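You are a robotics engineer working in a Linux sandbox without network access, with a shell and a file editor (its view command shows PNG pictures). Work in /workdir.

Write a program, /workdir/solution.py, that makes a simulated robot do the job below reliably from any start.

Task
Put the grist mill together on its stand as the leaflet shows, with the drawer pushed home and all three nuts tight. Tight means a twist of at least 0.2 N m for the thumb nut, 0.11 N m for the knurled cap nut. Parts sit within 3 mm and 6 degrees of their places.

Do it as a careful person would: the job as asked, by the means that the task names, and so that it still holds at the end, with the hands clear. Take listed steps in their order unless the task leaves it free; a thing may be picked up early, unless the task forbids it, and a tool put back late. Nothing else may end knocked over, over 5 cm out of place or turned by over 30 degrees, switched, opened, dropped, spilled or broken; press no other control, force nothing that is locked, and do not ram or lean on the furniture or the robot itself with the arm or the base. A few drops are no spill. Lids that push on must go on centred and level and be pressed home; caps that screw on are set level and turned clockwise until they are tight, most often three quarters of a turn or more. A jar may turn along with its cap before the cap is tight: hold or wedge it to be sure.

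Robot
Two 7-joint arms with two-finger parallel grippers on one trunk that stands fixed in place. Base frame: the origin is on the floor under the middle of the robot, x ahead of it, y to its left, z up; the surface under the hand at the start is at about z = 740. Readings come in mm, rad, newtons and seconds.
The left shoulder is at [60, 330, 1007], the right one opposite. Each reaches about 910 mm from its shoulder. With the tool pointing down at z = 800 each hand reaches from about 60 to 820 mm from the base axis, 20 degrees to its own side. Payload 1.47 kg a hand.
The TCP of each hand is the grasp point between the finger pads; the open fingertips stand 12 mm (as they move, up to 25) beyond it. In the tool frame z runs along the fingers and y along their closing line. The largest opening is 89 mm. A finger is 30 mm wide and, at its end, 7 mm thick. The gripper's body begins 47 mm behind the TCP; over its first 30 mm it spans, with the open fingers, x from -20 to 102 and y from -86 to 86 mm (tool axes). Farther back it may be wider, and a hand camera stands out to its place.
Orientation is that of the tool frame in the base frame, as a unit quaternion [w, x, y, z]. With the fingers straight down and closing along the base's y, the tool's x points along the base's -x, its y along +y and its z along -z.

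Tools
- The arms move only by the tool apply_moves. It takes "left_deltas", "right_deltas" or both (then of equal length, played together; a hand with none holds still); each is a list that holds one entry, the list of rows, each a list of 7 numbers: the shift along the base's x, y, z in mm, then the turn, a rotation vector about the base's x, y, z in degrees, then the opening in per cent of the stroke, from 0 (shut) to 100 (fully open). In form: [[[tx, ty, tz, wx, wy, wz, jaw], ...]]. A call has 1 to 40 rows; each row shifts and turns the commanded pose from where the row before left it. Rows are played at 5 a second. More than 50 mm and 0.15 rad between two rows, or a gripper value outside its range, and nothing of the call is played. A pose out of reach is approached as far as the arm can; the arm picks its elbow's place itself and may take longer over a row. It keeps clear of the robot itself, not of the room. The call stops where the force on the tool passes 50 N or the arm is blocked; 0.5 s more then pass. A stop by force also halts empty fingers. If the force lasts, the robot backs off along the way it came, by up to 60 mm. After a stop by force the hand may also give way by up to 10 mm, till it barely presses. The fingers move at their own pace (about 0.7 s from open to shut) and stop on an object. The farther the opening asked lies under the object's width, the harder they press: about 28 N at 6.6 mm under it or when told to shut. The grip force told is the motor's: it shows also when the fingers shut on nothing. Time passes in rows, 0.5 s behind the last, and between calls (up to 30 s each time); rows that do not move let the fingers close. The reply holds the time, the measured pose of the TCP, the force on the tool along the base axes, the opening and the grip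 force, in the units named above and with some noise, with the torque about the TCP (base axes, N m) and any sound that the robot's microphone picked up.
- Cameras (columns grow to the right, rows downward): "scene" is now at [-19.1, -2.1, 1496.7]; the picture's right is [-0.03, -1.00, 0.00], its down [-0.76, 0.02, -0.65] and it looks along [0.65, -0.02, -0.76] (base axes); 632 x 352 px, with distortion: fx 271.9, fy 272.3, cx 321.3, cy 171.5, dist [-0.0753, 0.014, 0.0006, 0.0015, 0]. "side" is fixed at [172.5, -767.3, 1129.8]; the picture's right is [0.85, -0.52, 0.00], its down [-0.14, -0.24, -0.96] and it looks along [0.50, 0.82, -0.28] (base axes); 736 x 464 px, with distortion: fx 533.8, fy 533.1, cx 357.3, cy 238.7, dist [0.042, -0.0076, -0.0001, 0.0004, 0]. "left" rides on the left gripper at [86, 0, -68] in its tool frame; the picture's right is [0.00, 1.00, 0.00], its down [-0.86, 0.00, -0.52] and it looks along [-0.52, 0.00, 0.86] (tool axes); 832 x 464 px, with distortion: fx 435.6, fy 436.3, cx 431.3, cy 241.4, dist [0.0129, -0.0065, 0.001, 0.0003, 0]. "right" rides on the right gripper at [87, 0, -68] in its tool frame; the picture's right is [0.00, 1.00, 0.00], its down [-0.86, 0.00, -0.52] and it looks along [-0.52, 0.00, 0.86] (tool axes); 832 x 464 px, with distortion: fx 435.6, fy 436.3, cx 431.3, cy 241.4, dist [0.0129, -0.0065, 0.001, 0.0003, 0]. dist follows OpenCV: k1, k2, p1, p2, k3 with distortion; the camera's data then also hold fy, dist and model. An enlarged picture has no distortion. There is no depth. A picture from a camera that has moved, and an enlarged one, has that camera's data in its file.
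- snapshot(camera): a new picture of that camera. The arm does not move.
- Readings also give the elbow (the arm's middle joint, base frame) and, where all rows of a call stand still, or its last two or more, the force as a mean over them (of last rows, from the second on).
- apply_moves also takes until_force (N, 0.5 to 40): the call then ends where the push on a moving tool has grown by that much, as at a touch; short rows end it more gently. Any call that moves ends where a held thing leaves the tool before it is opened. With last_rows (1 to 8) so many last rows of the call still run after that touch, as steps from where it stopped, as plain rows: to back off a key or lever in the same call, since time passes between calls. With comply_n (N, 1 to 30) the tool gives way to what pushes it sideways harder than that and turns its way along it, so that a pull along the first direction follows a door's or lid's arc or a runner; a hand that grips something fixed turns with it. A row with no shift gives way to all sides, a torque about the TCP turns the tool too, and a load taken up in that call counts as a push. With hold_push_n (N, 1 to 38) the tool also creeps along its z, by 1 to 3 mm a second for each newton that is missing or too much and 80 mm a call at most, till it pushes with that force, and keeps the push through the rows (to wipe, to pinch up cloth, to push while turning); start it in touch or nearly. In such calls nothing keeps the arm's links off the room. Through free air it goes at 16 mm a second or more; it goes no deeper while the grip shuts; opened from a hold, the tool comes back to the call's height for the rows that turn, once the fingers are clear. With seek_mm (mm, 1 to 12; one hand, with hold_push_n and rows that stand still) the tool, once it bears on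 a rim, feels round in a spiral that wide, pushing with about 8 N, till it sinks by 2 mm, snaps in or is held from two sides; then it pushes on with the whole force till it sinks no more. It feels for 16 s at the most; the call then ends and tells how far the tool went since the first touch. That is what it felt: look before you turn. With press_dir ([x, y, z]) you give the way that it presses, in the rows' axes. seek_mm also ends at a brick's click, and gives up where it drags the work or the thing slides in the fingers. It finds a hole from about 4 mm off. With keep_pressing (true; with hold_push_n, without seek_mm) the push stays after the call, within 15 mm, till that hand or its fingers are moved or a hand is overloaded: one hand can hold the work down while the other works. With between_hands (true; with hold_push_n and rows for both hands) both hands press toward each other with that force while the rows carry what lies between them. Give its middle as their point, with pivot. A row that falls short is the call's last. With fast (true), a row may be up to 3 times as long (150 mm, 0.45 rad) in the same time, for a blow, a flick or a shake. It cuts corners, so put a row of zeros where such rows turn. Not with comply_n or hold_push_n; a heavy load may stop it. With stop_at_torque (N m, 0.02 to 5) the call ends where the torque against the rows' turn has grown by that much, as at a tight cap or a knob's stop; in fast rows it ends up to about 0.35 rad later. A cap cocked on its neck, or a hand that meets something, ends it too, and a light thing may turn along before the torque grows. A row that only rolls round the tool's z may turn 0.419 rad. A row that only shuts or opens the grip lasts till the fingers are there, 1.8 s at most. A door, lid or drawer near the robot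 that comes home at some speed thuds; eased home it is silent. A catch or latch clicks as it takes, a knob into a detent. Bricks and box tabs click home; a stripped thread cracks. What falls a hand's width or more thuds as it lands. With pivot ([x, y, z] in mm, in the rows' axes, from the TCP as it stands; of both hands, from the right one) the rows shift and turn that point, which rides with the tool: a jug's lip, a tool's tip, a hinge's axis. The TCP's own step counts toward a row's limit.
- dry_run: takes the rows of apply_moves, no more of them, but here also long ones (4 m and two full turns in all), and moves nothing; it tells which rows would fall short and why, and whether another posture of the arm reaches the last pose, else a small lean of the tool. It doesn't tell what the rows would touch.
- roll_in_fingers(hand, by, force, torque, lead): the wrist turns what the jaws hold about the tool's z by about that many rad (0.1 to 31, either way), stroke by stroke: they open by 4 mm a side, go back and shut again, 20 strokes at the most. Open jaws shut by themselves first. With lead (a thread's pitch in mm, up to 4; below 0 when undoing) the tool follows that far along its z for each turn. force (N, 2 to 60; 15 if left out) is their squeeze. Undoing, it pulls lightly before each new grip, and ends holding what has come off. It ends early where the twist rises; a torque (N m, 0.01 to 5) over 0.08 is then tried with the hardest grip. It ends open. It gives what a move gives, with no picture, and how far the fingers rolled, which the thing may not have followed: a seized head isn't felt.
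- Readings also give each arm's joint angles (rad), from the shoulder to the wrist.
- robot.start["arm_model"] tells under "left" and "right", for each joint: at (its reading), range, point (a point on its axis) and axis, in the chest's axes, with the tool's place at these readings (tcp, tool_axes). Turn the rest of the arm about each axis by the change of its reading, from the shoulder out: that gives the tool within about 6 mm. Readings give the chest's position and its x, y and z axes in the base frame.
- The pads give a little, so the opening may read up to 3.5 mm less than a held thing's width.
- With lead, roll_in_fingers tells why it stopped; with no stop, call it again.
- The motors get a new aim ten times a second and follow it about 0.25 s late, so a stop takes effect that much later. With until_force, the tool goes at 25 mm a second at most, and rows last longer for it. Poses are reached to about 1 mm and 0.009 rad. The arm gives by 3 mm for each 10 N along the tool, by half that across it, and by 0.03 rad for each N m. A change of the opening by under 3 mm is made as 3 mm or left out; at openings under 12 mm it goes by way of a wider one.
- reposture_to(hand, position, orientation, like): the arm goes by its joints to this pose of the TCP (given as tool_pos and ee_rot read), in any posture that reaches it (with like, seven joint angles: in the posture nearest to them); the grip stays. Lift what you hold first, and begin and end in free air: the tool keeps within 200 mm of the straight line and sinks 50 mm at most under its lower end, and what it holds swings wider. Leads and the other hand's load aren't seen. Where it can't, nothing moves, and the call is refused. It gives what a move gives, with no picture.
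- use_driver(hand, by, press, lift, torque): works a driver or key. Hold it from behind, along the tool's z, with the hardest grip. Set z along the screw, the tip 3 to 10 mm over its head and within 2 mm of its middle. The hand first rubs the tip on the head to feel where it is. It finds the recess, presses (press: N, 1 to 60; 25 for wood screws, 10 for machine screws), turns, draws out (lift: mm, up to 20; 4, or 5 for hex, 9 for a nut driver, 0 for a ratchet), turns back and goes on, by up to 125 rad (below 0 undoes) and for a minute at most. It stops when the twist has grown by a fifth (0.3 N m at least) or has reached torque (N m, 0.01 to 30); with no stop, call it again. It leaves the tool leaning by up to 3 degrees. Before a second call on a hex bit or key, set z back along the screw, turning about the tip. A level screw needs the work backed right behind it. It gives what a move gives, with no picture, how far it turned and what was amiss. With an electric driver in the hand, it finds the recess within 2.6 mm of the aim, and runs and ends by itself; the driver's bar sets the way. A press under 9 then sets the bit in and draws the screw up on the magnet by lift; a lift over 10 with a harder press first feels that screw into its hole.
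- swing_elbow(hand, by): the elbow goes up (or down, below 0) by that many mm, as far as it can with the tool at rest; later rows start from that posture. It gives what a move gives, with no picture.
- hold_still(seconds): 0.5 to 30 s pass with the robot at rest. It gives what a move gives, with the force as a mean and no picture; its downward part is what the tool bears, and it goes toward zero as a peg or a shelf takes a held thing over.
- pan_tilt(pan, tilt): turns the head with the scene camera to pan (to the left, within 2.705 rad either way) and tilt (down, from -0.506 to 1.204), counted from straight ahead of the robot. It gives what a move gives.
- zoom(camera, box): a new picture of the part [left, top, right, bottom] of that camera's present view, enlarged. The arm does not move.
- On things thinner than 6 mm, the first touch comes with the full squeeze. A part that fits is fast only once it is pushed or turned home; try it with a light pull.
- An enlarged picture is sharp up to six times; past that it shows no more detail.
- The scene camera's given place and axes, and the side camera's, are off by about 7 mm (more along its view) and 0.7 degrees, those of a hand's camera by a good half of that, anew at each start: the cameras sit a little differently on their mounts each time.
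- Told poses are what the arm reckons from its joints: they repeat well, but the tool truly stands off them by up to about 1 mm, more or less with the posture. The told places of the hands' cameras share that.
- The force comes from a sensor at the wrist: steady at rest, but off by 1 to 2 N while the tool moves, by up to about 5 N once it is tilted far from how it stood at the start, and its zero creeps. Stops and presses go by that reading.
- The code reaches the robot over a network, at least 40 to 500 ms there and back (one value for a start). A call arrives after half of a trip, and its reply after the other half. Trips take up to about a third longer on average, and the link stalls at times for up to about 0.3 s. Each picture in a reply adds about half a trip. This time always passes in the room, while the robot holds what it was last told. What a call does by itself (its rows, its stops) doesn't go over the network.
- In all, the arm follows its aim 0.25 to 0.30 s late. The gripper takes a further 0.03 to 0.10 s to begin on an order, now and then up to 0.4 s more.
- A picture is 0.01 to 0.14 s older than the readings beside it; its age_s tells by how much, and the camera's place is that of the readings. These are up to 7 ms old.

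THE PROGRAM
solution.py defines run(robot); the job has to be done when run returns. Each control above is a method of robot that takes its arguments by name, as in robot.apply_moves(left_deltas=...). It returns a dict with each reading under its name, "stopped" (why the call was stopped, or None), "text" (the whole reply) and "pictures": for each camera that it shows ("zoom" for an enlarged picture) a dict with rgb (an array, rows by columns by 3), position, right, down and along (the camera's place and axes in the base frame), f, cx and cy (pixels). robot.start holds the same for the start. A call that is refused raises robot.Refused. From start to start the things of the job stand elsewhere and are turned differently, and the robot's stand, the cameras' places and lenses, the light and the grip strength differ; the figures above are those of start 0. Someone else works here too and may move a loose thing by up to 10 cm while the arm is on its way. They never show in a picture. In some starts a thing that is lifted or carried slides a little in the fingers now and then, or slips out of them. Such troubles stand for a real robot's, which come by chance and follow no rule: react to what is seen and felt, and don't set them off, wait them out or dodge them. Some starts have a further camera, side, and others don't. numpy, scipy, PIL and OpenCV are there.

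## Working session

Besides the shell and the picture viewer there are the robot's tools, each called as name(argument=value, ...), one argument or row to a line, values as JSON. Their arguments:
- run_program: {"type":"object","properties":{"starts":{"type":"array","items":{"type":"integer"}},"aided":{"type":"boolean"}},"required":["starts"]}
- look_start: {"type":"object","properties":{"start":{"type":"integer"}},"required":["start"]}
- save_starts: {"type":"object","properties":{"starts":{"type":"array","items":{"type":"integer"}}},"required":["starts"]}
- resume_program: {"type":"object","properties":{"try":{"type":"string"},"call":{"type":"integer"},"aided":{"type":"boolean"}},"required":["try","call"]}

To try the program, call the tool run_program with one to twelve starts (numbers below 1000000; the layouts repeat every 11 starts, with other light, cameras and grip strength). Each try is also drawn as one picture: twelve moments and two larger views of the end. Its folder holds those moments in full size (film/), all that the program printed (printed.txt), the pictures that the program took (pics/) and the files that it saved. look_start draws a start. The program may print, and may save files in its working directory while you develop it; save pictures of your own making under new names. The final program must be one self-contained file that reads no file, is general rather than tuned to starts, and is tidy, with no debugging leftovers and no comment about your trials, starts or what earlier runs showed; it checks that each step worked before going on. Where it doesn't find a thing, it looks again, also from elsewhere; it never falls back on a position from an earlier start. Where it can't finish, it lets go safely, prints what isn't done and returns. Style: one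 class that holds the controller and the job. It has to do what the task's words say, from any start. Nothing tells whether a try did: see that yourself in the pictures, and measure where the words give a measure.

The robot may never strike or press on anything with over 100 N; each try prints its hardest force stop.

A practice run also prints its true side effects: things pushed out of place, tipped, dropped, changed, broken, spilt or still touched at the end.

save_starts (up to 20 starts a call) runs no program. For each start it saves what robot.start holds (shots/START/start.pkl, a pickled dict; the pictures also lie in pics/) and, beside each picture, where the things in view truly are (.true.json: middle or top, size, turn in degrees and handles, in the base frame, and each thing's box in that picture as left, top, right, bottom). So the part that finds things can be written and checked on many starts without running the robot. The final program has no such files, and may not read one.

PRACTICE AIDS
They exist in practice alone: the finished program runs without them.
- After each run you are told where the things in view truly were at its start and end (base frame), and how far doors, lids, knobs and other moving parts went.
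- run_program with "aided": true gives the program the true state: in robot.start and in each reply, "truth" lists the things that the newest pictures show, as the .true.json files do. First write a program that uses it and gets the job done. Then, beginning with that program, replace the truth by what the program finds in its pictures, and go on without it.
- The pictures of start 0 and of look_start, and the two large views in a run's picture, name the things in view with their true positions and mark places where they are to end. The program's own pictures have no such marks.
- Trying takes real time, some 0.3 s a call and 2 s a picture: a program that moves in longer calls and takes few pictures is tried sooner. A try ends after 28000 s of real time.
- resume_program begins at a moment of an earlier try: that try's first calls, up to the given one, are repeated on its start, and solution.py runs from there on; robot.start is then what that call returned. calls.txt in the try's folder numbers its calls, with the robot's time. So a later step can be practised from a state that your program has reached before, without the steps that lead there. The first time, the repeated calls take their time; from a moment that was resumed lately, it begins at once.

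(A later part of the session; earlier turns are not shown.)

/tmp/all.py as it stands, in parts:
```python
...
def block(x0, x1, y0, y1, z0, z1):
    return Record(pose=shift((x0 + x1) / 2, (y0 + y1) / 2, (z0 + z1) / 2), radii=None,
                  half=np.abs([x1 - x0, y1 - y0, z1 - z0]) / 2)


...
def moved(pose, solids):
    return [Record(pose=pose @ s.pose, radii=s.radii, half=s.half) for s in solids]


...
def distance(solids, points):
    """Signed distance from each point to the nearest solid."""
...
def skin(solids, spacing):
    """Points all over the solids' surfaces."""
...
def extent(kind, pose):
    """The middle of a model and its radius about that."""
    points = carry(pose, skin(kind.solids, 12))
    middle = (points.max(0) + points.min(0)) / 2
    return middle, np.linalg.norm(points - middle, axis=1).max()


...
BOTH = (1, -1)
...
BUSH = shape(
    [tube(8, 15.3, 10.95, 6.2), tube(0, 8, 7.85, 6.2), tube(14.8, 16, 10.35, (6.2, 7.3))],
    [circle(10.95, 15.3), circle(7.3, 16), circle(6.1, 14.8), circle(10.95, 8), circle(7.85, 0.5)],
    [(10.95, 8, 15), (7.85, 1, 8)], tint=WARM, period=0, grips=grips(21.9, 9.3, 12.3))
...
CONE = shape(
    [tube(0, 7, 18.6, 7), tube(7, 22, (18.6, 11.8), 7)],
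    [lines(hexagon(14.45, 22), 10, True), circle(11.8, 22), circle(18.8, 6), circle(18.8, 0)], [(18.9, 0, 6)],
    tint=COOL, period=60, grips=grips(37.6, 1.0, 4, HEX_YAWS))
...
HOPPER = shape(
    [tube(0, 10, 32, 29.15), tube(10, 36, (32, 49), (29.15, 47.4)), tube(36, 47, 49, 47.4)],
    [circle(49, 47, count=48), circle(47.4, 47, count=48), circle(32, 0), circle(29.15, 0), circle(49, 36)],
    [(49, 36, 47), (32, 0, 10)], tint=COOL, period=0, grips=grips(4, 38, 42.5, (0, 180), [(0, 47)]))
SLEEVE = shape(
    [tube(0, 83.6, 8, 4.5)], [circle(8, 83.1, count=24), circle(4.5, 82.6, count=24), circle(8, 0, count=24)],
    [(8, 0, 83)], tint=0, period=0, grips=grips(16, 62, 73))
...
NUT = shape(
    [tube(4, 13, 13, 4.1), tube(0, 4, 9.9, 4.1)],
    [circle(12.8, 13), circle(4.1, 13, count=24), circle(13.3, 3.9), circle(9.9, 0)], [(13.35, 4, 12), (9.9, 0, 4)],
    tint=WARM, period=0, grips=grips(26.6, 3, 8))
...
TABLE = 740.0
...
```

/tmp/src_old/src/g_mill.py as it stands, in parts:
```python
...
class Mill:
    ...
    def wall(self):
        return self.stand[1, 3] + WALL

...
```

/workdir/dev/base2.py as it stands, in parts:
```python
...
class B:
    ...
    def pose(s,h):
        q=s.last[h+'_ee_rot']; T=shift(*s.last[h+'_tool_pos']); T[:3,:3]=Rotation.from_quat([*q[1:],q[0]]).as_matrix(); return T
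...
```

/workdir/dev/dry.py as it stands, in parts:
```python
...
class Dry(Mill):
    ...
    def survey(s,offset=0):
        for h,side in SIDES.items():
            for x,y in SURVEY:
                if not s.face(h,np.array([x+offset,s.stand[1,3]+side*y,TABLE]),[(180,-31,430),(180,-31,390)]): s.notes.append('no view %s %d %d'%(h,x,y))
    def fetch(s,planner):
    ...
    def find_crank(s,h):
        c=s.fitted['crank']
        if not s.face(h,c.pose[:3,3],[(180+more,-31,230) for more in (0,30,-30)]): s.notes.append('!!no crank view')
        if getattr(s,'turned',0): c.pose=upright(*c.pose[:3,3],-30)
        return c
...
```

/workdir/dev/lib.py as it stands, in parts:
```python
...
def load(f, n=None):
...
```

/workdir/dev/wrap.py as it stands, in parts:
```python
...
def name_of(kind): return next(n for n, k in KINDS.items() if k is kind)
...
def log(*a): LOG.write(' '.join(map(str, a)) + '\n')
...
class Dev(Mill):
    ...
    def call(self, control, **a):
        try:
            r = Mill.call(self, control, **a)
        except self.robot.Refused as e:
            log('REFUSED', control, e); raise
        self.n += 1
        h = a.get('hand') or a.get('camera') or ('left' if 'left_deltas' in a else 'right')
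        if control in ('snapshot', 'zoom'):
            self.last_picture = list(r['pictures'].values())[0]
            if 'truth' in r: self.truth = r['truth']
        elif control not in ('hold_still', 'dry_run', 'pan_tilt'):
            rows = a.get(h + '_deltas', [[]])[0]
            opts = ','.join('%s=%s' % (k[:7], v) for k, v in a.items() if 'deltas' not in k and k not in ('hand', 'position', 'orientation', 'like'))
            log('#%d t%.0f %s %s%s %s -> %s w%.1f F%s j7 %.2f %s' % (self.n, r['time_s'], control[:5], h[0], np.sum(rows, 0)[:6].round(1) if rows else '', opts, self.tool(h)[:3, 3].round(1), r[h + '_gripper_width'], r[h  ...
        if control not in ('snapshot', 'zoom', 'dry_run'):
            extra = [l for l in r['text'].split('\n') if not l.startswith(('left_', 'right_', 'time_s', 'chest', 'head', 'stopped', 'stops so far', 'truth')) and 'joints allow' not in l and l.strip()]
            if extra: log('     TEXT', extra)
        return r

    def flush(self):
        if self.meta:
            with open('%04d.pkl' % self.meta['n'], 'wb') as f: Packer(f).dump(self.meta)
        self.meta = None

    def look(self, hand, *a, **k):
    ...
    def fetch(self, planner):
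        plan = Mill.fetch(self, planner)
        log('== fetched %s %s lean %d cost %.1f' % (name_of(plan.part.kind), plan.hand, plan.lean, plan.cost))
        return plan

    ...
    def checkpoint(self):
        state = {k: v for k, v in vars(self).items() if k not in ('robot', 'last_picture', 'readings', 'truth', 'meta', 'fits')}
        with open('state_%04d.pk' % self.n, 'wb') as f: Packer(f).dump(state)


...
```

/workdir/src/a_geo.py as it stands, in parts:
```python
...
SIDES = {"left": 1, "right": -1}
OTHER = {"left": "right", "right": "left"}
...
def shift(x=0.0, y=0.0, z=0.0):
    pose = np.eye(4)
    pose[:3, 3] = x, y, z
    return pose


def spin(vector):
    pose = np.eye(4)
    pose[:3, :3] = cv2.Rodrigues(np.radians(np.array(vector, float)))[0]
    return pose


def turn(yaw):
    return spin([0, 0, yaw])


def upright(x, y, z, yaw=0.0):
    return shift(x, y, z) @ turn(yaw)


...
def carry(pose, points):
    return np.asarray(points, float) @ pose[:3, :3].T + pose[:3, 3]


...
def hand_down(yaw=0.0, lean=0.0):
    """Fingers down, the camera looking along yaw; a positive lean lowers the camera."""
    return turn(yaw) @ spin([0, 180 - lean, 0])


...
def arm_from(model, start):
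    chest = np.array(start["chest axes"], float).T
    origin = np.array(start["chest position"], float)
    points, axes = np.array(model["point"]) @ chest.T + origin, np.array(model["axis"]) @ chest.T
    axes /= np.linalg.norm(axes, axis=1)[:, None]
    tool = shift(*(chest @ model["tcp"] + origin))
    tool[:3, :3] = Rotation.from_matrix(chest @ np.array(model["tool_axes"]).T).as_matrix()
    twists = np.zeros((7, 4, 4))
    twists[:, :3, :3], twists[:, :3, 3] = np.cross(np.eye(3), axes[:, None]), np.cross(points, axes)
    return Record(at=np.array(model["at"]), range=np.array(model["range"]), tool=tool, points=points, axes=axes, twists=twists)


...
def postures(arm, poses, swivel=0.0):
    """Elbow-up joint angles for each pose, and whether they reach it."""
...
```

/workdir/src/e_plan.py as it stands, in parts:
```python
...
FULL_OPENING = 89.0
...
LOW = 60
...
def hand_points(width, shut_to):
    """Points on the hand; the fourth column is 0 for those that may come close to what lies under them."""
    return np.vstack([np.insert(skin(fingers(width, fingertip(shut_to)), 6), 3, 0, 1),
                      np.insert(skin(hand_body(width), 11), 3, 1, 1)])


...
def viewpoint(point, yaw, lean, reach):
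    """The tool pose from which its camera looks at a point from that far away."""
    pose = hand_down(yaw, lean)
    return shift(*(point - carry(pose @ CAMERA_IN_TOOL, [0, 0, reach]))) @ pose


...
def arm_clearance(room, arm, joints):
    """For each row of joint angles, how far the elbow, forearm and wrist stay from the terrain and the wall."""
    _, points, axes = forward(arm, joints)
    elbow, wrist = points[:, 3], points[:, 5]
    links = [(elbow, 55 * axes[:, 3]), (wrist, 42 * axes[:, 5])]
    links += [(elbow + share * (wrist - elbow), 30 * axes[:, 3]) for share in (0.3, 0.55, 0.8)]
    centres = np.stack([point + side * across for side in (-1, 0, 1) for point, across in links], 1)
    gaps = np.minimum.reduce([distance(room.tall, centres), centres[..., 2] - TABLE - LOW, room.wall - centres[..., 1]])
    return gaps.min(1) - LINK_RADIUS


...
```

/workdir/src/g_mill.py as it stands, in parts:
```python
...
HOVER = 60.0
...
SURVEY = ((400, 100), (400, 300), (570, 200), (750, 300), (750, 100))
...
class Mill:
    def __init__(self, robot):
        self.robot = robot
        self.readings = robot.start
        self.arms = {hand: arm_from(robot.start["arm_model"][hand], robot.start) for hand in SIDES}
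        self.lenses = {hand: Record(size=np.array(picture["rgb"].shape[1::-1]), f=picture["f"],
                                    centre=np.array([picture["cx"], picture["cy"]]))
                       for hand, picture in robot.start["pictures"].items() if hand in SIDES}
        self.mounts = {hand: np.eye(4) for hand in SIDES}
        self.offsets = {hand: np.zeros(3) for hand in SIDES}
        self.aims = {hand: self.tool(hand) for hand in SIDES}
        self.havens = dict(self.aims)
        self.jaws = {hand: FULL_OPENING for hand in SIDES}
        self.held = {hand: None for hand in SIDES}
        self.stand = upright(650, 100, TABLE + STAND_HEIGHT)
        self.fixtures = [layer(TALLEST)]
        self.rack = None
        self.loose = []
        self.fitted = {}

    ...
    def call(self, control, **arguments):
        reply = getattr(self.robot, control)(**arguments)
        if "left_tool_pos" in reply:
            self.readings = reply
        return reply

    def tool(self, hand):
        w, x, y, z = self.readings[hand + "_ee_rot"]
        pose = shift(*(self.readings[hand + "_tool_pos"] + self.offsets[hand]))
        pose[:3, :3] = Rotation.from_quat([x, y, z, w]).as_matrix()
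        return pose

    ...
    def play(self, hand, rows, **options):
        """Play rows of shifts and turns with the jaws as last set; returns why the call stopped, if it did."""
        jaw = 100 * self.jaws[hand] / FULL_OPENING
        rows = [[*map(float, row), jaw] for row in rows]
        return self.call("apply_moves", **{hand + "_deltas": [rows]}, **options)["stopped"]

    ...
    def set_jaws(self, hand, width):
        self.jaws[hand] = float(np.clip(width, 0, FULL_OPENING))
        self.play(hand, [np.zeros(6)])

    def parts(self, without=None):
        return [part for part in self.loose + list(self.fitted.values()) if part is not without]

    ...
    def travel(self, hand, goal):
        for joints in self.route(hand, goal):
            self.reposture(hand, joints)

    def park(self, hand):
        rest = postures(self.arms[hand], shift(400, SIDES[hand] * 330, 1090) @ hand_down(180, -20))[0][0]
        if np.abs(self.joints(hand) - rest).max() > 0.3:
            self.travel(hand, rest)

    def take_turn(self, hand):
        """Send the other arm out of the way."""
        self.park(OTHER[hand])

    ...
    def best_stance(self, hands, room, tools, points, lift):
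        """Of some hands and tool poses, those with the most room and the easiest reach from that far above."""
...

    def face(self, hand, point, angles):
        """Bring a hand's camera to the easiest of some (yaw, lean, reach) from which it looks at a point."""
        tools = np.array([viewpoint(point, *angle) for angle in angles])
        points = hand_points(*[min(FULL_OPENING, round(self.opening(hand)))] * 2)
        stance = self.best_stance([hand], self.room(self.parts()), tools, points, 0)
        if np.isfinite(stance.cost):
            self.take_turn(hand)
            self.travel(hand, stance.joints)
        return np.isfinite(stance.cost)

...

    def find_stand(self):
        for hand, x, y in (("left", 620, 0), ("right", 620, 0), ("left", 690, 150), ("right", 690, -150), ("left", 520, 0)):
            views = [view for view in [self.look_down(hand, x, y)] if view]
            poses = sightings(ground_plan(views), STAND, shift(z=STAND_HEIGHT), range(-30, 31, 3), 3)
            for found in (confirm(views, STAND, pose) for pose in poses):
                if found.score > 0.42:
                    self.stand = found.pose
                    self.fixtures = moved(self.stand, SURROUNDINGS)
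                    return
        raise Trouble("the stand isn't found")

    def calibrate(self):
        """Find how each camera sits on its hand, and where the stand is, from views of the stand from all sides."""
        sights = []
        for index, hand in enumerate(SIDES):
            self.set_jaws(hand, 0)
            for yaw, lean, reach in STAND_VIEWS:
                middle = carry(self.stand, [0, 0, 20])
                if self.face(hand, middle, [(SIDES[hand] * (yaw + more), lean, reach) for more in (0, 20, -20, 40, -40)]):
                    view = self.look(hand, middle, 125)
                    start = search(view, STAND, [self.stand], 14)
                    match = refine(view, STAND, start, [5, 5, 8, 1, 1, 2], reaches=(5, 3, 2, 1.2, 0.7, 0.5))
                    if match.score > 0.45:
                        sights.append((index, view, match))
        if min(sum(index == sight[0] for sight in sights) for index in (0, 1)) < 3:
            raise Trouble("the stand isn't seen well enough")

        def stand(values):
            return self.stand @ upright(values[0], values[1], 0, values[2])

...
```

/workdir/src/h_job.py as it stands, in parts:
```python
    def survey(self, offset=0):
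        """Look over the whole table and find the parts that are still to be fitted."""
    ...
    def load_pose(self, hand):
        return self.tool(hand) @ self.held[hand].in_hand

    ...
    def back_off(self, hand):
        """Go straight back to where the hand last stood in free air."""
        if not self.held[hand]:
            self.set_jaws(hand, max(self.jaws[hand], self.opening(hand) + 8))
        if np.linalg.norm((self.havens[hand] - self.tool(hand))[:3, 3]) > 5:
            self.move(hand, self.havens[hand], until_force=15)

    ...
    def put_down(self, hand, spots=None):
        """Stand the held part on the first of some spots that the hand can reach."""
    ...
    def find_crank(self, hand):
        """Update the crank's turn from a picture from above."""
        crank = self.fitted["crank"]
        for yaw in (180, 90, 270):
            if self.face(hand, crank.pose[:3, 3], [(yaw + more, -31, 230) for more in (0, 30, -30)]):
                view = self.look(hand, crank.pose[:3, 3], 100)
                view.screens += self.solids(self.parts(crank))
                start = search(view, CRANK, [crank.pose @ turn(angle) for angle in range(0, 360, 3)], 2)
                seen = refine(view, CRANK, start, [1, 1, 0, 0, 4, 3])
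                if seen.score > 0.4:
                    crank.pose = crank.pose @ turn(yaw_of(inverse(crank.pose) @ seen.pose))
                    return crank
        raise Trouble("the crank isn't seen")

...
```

```bash
cd /workdir; cat > dev/ed.py <<'E'
def sub(f, a, b):
    f='/workdir/'+f; s=open(f).read(); assert s.count(a)==1, (f,s.count(a),a); open(f,'w').write(s.replace(a,b))
def between(f, a, b, new):
    """replace from marker a up to (not including) marker b"""
    f='/workdir/'+f; s=open(f).read(); assert s.count(a)==1, (f,s.count(a),a); i=s.index(a); j=s.index(b,i+1) if b else len(s); open(f,'w').write(s[:i]+new+s[j:])
E
python3 - <<'E'
import sys; sys.path.insert(0,'dev')
from ed import *
sub('src/e_plan.py','''    """For each row of joint angles, how far the elbow, forearm and wrist stay from the terrain and the wall."""''',
'''    """For each row of joint angles, how far the elbow, forearm and wrist stay from the terrain, the wall and the robot."""''')
sub('src/e_plan.py','''    gaps = np.minimum.reduce([distance(room.tall, centres), centres[..., 2] - TABLE - LOW, room.wall - centres[..., 1]])
''','''    gaps = np.minimum.reduce([distance(room.tall + arm.keep_out, centres), centres[..., 2] - TABLE - LOW,
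                              room.wall - centres[..., 1]])
''')
sub('src/a_geo.py','''    return Record(at=np.array(model["at"]), range=np.array(model["range"]), tool=tool, points=points, axes=axes, twists=twists)''',
'''    return Record(at=np.array(model["at"]), range=np.array(model["range"]), tool=tool, points=points, axes=axes, twists=twists,
                  keep_out=[])''')
sub('src/g_mill.py','''        self.lenses = {''','''        self.rests = {hand: shift(300, side * 360, 1100) @ hand_down(180, -20) for hand, side in SIDES.items()}
        for hand in SIDES:
            self.arms[OTHER[hand]].keep_out = moved(self.rests[hand], [block(-70, 125, -100, 100, -310, 30)])
        self.lenses = {''')
sub('src/g_mill.py','''        rest = postures(self.arms[hand], shift(400, SIDES[hand] * 330, 1090) @ hand_down(180, -20))[0][0]''','''        rest = postures(self.arms[hand], self.rests[hand])[0][0]''')
between('src/g_mill.py','    def face(self','    def find_stand','''    def face(self, hands, tools):
        """Bring a camera to the easiest of some viewpoints; returns its hand, or None if none gets there."""
        points = hand_points(*[min(FULL_OPENING, round(max(map(self.opening, hands))))] * 2)
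        stance = self.best_stance(hands, self.room(self.parts()), np.array(tools), points, 0)
        if np.isfinite(stance.cost):
            self.take_turn(stance.hand)
            self.travel(stance.hand, stance.joints)
            return stance.hand

    def look_down(self, hand, x, y):
        """A picture from high over a place on the table, or None if the arm can't get there."""
        if self.face([hand], [viewpoint([x, y, TABLE], 180, -31, reach) for reach in (430, 390)]):
            return self.look(hand)

    def look_round(self, point, radius):
        """Enlarged pictures of a place from high above it on three sides."""
        near = "left" if point[1] > self.stand[1, 3] else "right"
        views = []
        for slants in ([(0, -25), (0, -40)], *[[(s * 22, -back) for back in (-10, 5, 20, 32)] for s in BOTH]):
            tools = [shift(*point) @ spin([*slant, 0]) @ viewpoint(np.zeros(3), 180, -31, reach)
                     for slant in slants for reach in (360, 420)]
            hand = self.face([near], tools) or self.face([OTHER[near]], tools)
            if hand:
                views.append(self.look(hand, point, radius))
        return views

''')
sub('src/g_mill.py','''self.face(hand, middle, [(SIDES[hand] * (yaw + more), lean, reach) for more in (0, 20, -20, 40, -40)]):''',
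'''self.face([hand], [viewpoint(middle, SIDES[hand] * (yaw + more), lean, reach) for more in (0, 20, -20, 40, -40)]):''')
sub('src/h_job.py','''self.face(hand, crank.pose[:3, 3], [(yaw + more, -31, 230) for more in (0, 30, -30)]):''','''self.face([hand], [viewpoint(crank.pose[:3, 3], yaw + more, -31, 230) for more in (0, 30, -30)]):''')
sub('dev/dry.py','''s.face(h,np.array([x+offset,s.stand[1,3]+side*y,TABLE]),[(180,-31,430),(180,-31,390)])''','''s.face([h],[viewpoint([x+offset,s.stand[1,3]+side*y,TABLE],180,-31,r) for r in (430,390)])''')
sub('dev/dry.py','''s.face(h,c.pose[:3,3],[(180+more,-31,230) for more in (0,30,-30)])''','''s.face([h],[viewpoint(c.pose[:3,3],180+more,-31,230) for more in (0,30,-30)])''')
E
cat > dev/exp8.py <<'E'


def run(robot):
    """Drop parts on purpose, to collect pictures of how they come to lie."""
    m = Dev(robot)
    rng = np.random.default_rng(int(abs(robot.start['left_tool_pos'][0] * 1000 + robot.start['right_tool_pos'][2] * 7)))
    m.find_stand(); m.calibrate(); m.survey(); m.checkpoint()
    todo = list(m.loose); rng.shuffle(todo)
    todo = sorted(todo, key=lambda p: rng.random() + 0.3 * (p.kind in (NUT, BUSH, SLEEVE) if False else name_of(p.kind) in ('nut', 'bush', 'sleeve')))[:11]
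    for part in todo:
        name = name_of(part.kind); m.tag = 'pick ' + name
        try:
            plan = m.fetch(lambda: m.plan(m.room(m.parts(part)), part, part.pose, HOVER))
            hand = plan.hand; load = m.held[hand]
            room = m.room(m.parts()); middle = extent(part.kind, np.eye(4))[0]
            points = np.vstack([hand_points(89, round(load.grip.width)), np.insert(skin(moved(load.in_hand, load.kind.solids), 8), 3, 1, 1)])
            mode = rng.choice(['free', 'part', 'stand', 'turn'], p=[.25, .17, .13, .45]); tools = []
            for _ in range(60):
                xy = np.array([rng.uniform(420, 640), m.stand[1, 3] + SIDES[hand] * rng.uniform(-60, 340)])
                if mode == 'part': xy = extent((o := m.loose[rng.integers(len(m.loose))]).kind, o.pose)[0][:2] + rng.normal(0, 15, 2)
                if mode == 'stand': xy = m.stand[:2, 3] + rng.uniform(-50, 30, 2)
                h = rng.uniform(50, 200) if mode != 'turn' else rng.uniform(60, 110)
                R = hand_down(rng.uniform(0, 360), rng.uniform(-20, 10) if mode != 'turn' else rng.uniform(-115, -70))
                if mode == 'turn': R = R @ turn(rng.choice([0, 0, 60, -60]))
                tools.append(shift(*xy, TABLE + h + (90 if mode == 'stand' else 0)) @ R @ shift(*-carry(load.in_hand, middle)))
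            stance = m.best_stance([hand], room, np.array(tools), points, 0)
            if np.isinf(stance.cost): log('NO DROP PLACE', mode); m.put_down(hand); continue
            m.travel(hand, stance.joints)
            at = carry(m.load_pose(hand), middle); m.held[hand] = None; m.jaws[hand] = min(89, load.grip.width + 30)
            m.play(hand, [[*rng.normal(0, 6, 2), 0, 0, 0, 0]] * 3)
            m.call('hold_still', seconds=2)
        except Trouble as t:
            log('TROUBLE', name, t)
            if 'slipped' not in str(t):
                try:
                    for h in SIDES:
                        m.back_off(h)
                        if m.held[h]: m.put_down(h)
                except Trouble as t: log('STUCK', t); break
                continue
            mode = 'slip'; hand = min(SIDES, key=m.opening); at = m.tool(hand)[:3, 3]
        try:
            m.loose.append(blob := Record(kind=HOPPER, pose=upright(at[0], at[1], TABLE + 30)))
            m.set_jaws(hand, 89); m.tag = 'wide ' + name
            m.look_down(hand, min(at[0], 750), at[1])
            seen = [t for t in m.truth if name in t['name'] and ('cap' in t['name']) == (name == 'cap') and ('burr' in t['name'] or name != 'ring')
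                    and not any(np.linalg.norm(extent(p.kind, p.pose)[0] - t['centre']) < 8 for p in m.loose if p.kind is part.kind)]
            t = min(seen, key=lambda t: np.hypot(*(np.array(t['centre']) - at)[:2]), default=None)
            log('DROP', name, mode, at.round(), t)
            point = np.array(t['centre']) if t else np.array([at[0], at[1], TABLE + 10])
            blob.pose = upright(point[0], point[1], point[2] - 20); blob.kind = HOPPER if extent(part.kind, np.eye(4))[1] > 35 else CONE
            m.tag = 'close ' + name
            m.look_round(point + rng.normal(0, 4, 3), extent(part.kind, np.eye(4))[1] + (30 if t else 70))
        except Trouble as t: log('TROUBLE2', t)
    m.tag = 'last'
    for hand, side in SIDES.items():
        m.set_jaws(hand, 89)
        for x, y in SURVEY: m.look_down(hand, x, m.stand[1, 3] + side * y)
    m.flush()
E
export OMP_NUM_THREADS=1 OPENBLAS_NUM_THREADS=1; (python3 dev/dry.py 4 0 > /tmp/d1.txt 2>&1 & python3 dev/dry.py 7 8 > /tmp/d2.txt 2>&1; wait); cat /tmp/d1.txt /tmp/d2.txt; dev/build.sh dev/wrap.py dev/exp8.py
```

```text
4 16s worm@r 0 c0(aside), ring@r 0 c0(aside), nut@r -10 c1(aside), drawer@l 0 c3, sieve@l 0 c0, bush@l 0 c0, spindle@r 0 c0, cone@r -48 c4, worm@r -48 c4, housing@l -55 c8, ring@l -55 c5, hopper@l -37 c5, sleeve@r 0 c0, sleeve@r 0 c0, bar@r 0 c0, nut@l 0 c0, [r c-1.2 tilt 0.0], nut@r -30 c2, [r c-1.5 tilt 0.0], bush@r -20 c2, crank@l 0 c0, cap@r 0 c0, [r c-0.9 tilt 0.0], [r c-0.9 tilt 0.0]
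0 15s worm@l 0 c0(aside), housing@l 0 c0(aside), nut@l 10 c2(aside), crank@l 0 c0(aside), drawer@l 0 c2, sieve@l 0 c6, bush@r 0 c0, spindle@r 0 c0, cone@r -48 c4, worm@l -48 c4, housing@r -55 c6, ring@l -55 c5, hopper@l -37 c5, sleeve@r -10 c2, sleeve@r 0 c0, bar@r 0 c0, nut@r 0 c0, [l c-1.3 tilt 0.0], nut@r -30 c2, [r c-1.4 tilt 0.0], bush@r -10 c1, crank@l 0 c0, cap@r 0 c0, [r c-0.8 tilt 0.0], [r c-0.8 tilt 0.0]
7 20s bush@l 0 c0(aside), cone@l 0 c2(aside), worm@r -42 c13(aside), housing@l 0 c0(aside), crank@l 0 c0(aside), drawer@l 0 c2, sieve@l 0 c0, bush@l 0 c0, spindle@r 0 c0, cone@l -48 c4, worm@l -48 c4, housing@l -55 c7, ring@l -55 c6, hopper@l -37 c5, sleeve@r -10 c2, sleeve@r 0 c0, bar@r 0 c0, nut@r -37 c3, [l c-1.3 tilt 0.0], nut@l -20 c11, [r c-1.4 tilt 0.0], bush@r 0 c0, crank@l 0 c0, cap@r 0 c0, [r c-0.8 tilt 0.0], [r c-0.8 tilt 0.0]
8 14s sieve@l 0 c0(aside), bush@l 0 c0(aside), ring@l 10 c3(aside), nut@l 0 c0(aside), crank@r -10 c3(aside), drawer@l 0 c2, sieve@l 0 c0, bush@l 0 c0, spindle@r 0 c0, cone@r -48 c5, worm@l -48 c4, housing@l -55 c10, ring@r -55 c5, hopper@l -37 c5, sleeve@r -10 c2, sleeve@r 0 c0, bar@r 0 c0, nut@l 0 c0, [l c-1.3 tilt 0.0], nut@r -10 c1, [r c-1.4 tilt 0.0], bush@r -20 c2, crank@r 0 c0, cap@l 0 c0, [r c-0.8 tilt 0.0], [r c-0.8 tilt 0.0]
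```

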